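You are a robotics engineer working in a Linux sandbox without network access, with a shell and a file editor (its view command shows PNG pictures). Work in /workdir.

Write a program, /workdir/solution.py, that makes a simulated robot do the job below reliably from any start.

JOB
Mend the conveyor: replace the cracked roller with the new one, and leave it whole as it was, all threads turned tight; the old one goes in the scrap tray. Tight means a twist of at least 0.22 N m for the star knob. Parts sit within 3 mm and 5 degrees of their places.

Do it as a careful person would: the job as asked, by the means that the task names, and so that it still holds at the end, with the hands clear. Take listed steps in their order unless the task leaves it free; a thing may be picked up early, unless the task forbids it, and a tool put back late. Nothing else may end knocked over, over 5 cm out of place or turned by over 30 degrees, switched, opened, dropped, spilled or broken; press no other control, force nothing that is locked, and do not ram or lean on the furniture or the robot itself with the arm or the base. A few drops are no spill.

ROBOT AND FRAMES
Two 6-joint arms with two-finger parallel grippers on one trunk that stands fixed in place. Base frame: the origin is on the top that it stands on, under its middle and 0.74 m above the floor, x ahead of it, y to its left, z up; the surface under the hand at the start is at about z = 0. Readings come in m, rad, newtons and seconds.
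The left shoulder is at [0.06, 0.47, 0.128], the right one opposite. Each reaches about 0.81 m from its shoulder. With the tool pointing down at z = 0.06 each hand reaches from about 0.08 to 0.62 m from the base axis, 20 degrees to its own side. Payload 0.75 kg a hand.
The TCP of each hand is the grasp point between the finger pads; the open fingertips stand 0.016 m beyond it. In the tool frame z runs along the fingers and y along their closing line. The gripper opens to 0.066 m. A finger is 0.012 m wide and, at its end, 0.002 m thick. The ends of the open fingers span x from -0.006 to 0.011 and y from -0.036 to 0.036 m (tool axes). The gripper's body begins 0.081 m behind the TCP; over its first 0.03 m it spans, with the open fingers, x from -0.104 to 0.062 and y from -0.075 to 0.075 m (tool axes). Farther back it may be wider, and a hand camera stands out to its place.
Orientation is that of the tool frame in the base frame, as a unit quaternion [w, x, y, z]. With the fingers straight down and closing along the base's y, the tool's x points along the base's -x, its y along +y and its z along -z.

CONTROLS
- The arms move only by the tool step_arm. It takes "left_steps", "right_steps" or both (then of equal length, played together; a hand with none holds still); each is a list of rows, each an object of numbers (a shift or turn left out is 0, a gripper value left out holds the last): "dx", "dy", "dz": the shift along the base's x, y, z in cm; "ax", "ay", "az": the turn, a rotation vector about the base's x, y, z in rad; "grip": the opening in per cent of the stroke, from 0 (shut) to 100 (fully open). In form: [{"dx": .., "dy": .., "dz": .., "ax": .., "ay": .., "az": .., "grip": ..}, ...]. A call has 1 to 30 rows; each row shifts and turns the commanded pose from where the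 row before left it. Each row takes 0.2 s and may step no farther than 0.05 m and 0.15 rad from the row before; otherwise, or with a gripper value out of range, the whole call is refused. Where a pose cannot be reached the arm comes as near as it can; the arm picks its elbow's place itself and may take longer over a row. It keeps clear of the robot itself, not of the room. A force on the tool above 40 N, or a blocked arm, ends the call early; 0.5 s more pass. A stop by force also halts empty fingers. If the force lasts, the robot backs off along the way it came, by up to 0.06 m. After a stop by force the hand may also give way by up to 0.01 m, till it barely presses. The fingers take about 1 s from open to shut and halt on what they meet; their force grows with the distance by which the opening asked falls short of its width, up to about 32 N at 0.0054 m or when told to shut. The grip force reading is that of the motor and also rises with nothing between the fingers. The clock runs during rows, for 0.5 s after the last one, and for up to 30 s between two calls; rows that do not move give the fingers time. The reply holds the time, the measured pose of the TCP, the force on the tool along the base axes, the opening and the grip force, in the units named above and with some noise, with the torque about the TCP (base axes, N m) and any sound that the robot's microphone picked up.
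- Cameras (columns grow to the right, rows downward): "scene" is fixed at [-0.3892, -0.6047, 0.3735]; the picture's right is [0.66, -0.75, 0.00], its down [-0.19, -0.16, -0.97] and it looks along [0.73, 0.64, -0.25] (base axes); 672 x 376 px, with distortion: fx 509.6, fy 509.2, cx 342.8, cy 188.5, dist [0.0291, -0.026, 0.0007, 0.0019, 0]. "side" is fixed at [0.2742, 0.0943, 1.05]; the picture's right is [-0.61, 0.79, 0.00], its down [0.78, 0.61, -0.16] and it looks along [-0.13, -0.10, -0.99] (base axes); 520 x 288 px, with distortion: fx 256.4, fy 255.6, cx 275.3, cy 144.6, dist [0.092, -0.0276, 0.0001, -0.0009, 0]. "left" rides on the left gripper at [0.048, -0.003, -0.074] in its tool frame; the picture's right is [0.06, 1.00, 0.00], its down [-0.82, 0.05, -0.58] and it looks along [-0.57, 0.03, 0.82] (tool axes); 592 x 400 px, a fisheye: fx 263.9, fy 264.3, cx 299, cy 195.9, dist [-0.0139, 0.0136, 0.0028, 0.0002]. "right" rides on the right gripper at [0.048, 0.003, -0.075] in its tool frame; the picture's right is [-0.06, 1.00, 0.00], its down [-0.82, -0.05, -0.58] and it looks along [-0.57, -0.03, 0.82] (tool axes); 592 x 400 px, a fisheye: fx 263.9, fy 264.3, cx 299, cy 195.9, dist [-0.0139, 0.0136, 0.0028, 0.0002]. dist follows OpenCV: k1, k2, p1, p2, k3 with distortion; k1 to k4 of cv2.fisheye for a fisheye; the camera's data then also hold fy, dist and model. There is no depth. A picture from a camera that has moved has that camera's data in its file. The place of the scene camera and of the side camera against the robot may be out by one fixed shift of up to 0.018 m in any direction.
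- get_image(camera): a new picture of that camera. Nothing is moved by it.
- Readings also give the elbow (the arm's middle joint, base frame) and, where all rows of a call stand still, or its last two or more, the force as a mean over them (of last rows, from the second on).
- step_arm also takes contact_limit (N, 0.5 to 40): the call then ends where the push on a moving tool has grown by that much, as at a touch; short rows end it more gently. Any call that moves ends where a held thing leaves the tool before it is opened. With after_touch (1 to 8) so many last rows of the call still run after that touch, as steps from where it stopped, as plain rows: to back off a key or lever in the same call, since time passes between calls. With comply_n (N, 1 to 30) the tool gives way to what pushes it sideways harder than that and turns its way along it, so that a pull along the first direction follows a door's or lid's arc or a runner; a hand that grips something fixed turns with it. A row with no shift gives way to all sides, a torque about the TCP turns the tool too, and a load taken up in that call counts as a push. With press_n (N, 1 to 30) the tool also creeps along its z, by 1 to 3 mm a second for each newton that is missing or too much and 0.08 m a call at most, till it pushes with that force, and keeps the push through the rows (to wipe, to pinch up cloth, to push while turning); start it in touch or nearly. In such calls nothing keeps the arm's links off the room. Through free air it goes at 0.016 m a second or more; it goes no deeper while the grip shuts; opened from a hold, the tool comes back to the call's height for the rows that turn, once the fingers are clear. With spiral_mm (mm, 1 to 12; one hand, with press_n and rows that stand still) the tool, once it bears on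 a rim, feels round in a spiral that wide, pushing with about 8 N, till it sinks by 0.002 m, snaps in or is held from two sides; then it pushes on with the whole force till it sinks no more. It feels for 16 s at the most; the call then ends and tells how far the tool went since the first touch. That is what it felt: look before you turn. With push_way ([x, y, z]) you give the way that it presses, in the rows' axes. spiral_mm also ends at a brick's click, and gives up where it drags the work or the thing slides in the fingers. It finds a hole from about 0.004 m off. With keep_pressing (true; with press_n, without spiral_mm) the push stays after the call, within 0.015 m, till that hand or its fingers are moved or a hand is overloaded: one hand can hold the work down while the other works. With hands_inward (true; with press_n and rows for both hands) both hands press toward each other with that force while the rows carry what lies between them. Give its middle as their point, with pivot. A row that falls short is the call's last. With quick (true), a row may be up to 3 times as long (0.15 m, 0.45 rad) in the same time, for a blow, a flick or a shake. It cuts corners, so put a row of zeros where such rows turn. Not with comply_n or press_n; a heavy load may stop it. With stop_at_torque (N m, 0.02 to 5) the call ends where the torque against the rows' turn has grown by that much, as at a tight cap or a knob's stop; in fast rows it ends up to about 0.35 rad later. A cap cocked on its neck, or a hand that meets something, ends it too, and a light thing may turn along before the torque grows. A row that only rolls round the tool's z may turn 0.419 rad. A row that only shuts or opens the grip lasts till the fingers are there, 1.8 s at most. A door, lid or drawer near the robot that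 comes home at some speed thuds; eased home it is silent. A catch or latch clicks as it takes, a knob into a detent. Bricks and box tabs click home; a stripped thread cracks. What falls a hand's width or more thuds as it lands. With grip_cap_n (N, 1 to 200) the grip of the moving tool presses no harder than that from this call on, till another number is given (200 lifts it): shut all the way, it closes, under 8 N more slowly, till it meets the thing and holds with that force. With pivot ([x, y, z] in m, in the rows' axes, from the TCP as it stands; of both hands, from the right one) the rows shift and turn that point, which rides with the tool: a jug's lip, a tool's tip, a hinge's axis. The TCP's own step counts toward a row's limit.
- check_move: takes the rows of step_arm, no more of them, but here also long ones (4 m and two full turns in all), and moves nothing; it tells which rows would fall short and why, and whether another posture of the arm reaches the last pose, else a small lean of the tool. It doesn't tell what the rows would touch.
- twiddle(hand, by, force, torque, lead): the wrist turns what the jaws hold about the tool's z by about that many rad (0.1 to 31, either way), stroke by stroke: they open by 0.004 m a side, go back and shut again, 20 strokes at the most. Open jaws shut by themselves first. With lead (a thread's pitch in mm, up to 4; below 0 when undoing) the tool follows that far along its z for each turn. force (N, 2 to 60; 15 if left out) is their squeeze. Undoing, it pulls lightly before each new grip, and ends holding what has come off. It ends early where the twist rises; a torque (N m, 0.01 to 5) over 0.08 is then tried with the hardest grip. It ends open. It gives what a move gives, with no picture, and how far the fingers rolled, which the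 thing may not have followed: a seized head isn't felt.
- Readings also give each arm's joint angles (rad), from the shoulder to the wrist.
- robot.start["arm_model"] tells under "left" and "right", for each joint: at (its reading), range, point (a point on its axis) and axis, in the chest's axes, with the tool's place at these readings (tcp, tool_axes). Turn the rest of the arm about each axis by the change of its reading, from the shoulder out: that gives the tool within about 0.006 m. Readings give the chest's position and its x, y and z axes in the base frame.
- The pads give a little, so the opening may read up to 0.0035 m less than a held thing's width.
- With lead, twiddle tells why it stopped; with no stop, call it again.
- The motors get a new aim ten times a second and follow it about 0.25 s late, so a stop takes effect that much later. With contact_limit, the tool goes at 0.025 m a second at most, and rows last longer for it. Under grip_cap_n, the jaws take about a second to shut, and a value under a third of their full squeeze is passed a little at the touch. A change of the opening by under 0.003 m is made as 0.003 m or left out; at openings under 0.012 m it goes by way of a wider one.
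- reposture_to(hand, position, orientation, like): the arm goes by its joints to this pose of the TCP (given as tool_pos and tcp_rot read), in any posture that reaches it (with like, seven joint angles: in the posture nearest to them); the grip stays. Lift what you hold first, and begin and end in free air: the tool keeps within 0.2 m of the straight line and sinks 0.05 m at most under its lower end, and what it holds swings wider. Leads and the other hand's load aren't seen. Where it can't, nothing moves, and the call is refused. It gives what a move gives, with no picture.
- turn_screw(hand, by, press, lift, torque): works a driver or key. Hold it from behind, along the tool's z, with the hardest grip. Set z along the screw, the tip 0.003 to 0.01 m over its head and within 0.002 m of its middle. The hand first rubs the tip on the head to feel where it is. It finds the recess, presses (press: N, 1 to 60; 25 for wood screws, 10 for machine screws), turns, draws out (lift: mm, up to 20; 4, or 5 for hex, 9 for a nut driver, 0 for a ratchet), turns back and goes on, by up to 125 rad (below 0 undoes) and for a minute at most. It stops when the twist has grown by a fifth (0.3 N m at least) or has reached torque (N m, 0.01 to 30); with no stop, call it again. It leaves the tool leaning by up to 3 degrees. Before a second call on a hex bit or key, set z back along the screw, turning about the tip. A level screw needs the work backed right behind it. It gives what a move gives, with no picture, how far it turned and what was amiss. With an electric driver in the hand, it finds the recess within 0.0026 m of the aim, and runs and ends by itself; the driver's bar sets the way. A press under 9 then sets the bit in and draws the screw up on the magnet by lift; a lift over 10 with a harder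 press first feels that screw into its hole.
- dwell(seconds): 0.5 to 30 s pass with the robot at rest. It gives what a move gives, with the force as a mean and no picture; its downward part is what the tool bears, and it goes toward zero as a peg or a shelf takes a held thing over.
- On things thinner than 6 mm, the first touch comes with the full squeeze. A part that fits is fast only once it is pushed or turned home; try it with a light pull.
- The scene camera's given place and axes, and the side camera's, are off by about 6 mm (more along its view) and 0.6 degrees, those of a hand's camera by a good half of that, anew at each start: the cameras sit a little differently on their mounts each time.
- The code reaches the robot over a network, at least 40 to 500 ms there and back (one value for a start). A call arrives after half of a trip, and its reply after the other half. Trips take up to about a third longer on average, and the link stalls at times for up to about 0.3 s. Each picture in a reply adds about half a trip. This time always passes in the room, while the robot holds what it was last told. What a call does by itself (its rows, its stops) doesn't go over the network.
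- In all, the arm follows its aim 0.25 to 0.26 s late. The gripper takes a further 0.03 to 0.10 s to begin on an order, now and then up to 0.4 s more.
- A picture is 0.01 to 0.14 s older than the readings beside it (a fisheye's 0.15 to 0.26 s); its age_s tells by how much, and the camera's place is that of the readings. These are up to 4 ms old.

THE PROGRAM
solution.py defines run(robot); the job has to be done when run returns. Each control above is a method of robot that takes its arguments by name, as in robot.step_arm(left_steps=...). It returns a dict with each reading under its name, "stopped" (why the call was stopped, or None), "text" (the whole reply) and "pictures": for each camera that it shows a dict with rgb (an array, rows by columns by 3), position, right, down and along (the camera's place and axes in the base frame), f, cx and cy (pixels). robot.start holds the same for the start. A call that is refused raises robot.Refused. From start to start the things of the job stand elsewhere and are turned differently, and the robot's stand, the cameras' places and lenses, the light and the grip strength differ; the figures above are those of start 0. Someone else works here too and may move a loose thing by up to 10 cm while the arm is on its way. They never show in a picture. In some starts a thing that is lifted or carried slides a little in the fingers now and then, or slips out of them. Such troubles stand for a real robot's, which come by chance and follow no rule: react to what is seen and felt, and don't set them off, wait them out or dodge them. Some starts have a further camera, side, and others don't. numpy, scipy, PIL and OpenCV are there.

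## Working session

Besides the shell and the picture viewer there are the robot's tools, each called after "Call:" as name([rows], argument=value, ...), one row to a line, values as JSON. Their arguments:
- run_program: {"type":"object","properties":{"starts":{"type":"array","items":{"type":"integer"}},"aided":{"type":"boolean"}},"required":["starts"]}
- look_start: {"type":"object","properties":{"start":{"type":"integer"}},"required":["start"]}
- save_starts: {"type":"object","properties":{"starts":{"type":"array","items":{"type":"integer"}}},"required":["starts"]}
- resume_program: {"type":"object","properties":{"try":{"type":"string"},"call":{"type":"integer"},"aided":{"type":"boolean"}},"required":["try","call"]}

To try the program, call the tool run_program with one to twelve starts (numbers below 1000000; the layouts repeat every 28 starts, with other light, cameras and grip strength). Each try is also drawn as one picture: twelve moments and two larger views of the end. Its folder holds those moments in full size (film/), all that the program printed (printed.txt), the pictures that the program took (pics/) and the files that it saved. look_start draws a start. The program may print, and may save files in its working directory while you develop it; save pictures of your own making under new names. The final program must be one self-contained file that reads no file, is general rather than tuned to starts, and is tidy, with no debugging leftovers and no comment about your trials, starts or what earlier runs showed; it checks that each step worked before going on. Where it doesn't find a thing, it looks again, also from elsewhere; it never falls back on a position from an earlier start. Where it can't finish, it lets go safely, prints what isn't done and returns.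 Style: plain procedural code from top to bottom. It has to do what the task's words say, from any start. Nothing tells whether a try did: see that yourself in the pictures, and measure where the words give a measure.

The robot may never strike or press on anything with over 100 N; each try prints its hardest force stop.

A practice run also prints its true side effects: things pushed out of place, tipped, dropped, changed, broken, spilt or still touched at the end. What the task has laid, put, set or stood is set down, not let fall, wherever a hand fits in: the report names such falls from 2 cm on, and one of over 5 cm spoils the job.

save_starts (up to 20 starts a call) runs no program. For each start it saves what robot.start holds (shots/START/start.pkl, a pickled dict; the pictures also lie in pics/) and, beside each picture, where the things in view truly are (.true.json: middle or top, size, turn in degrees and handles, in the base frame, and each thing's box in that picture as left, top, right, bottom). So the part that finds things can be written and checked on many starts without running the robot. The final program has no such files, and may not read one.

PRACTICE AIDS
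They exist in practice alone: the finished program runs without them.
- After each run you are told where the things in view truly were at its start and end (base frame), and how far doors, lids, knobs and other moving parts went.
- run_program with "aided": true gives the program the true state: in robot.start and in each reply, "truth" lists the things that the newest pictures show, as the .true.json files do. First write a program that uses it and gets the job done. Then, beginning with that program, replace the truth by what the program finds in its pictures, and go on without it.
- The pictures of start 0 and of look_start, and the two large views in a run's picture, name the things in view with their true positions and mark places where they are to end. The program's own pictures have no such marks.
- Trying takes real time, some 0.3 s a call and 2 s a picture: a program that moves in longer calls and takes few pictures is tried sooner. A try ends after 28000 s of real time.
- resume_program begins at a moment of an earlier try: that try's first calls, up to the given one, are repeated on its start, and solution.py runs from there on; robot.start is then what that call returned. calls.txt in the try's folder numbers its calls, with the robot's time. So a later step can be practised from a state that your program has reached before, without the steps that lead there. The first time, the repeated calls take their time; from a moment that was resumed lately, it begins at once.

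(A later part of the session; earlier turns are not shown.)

View /tmp/sheet_228.png

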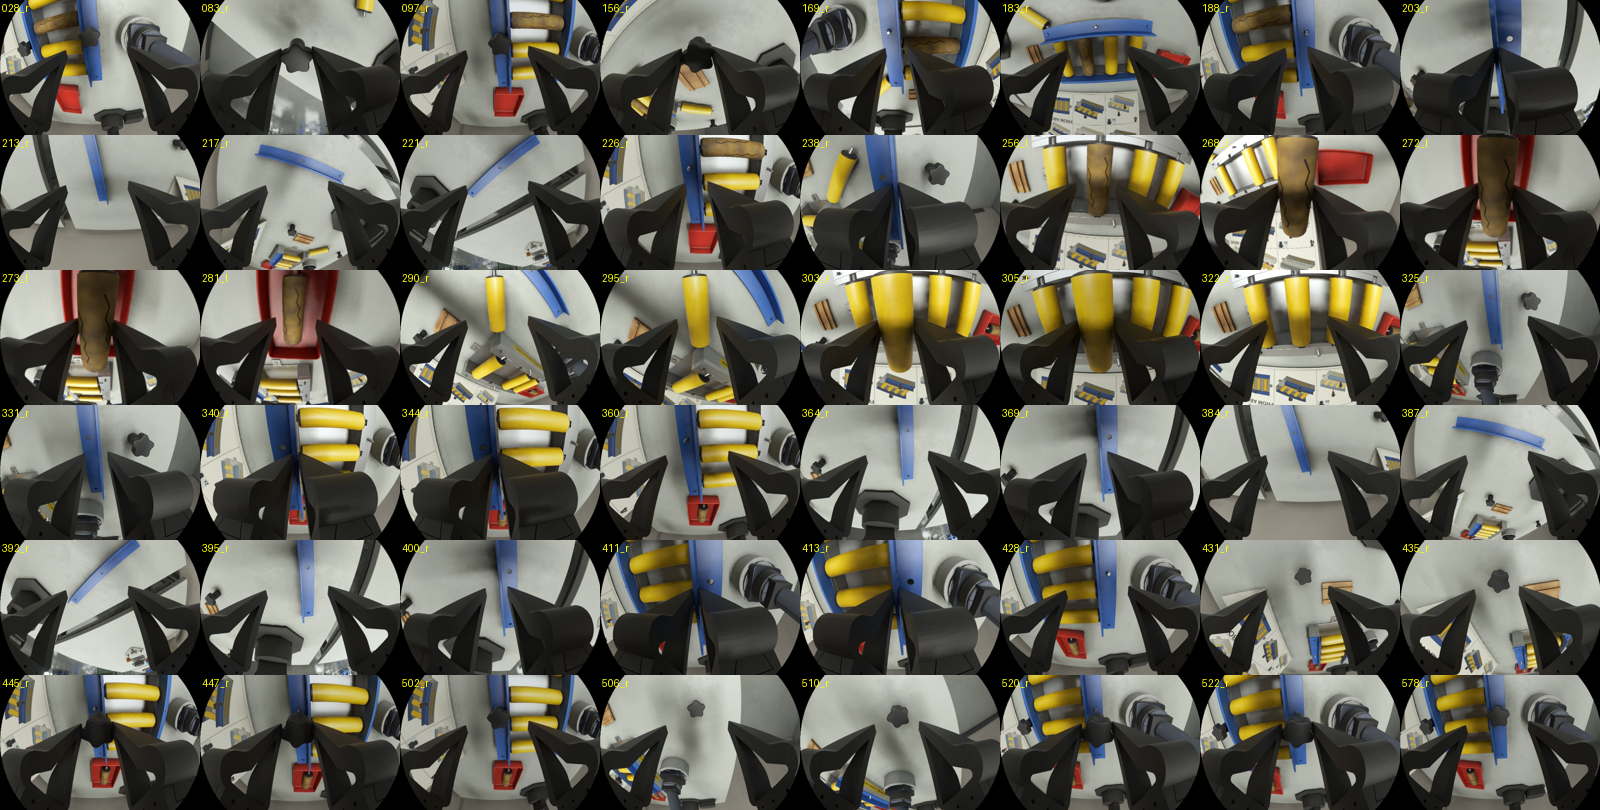

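View /tmp/sheet_233.png

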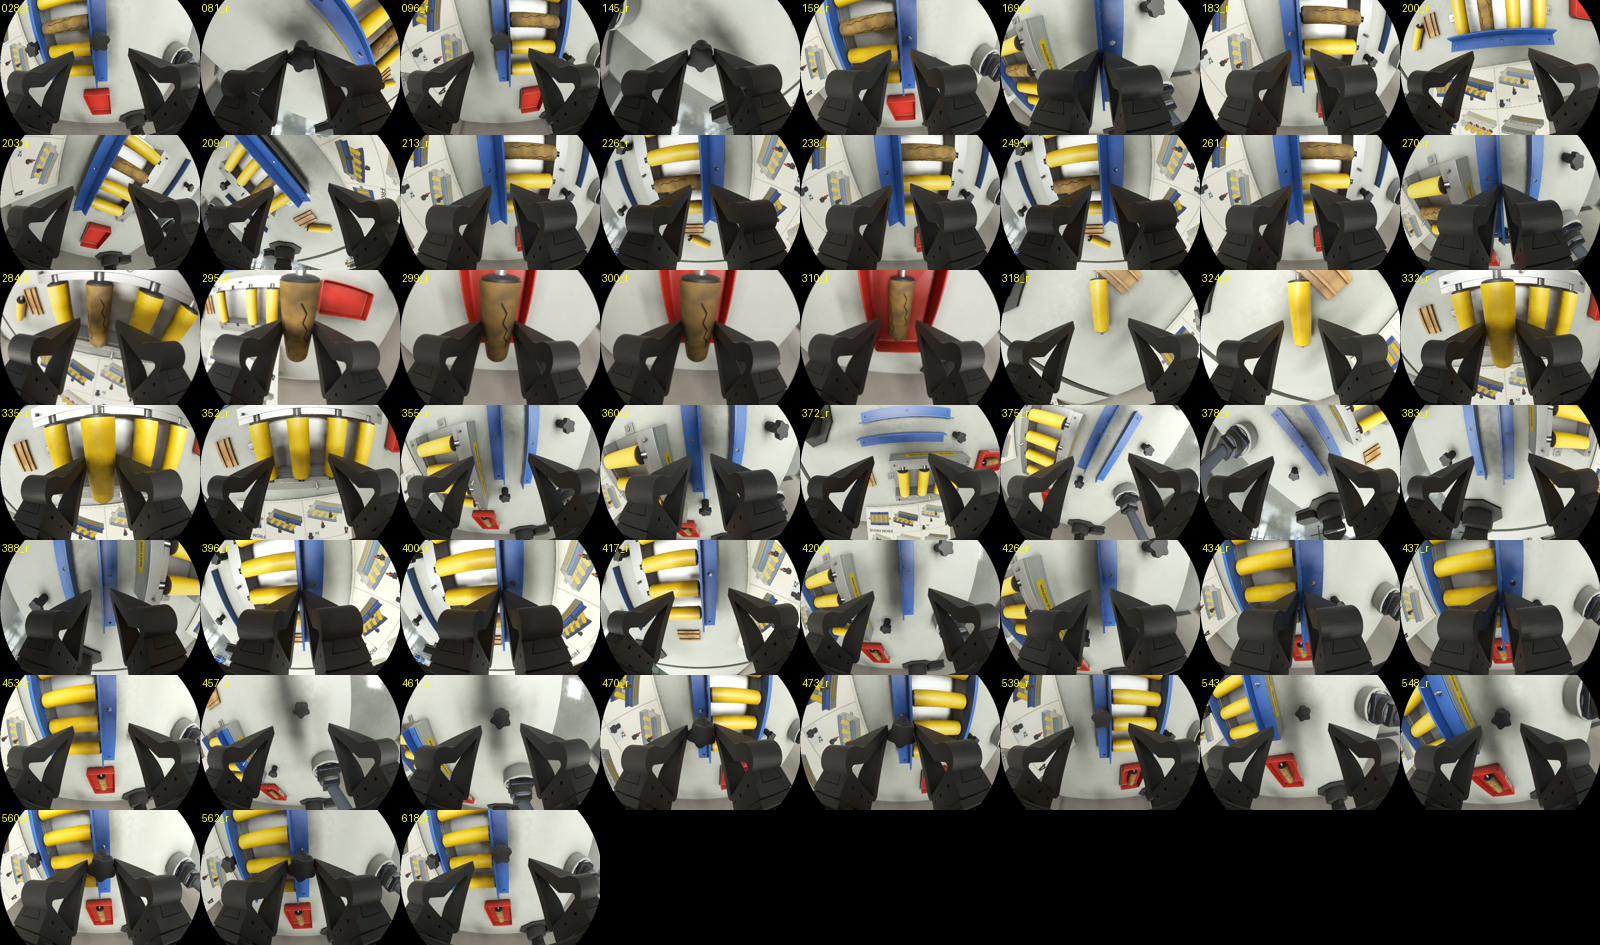

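View /tmp/sheet_236.png

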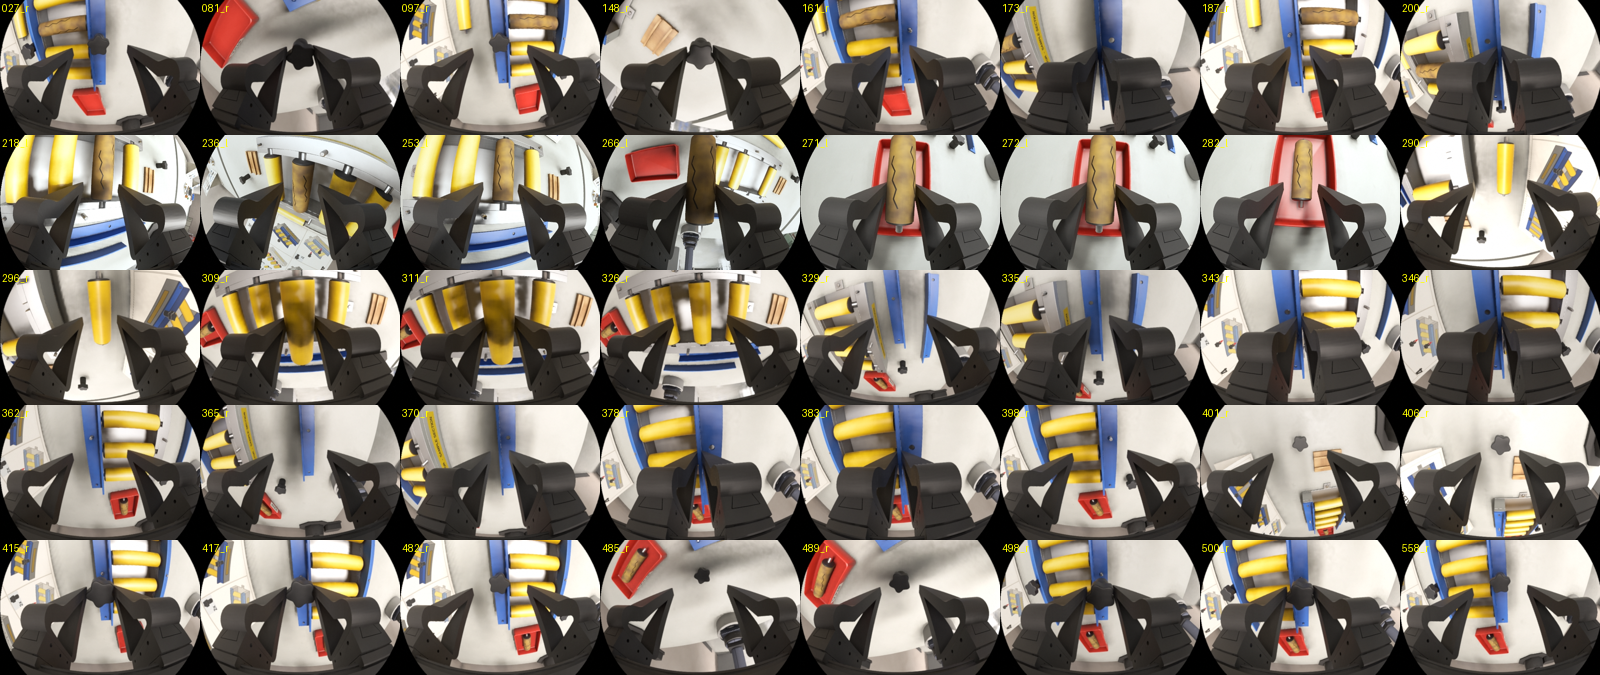

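View /tmp/sheet_231.png

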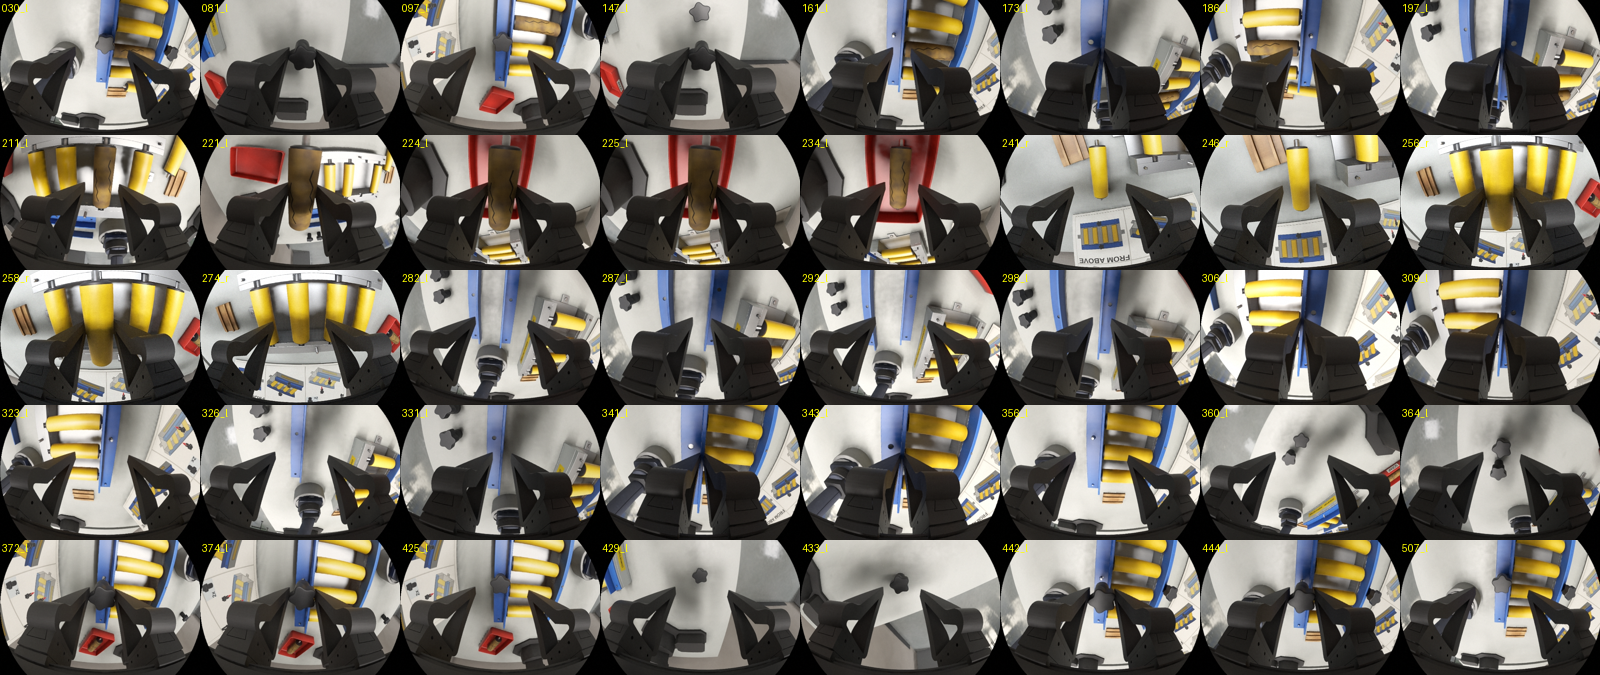

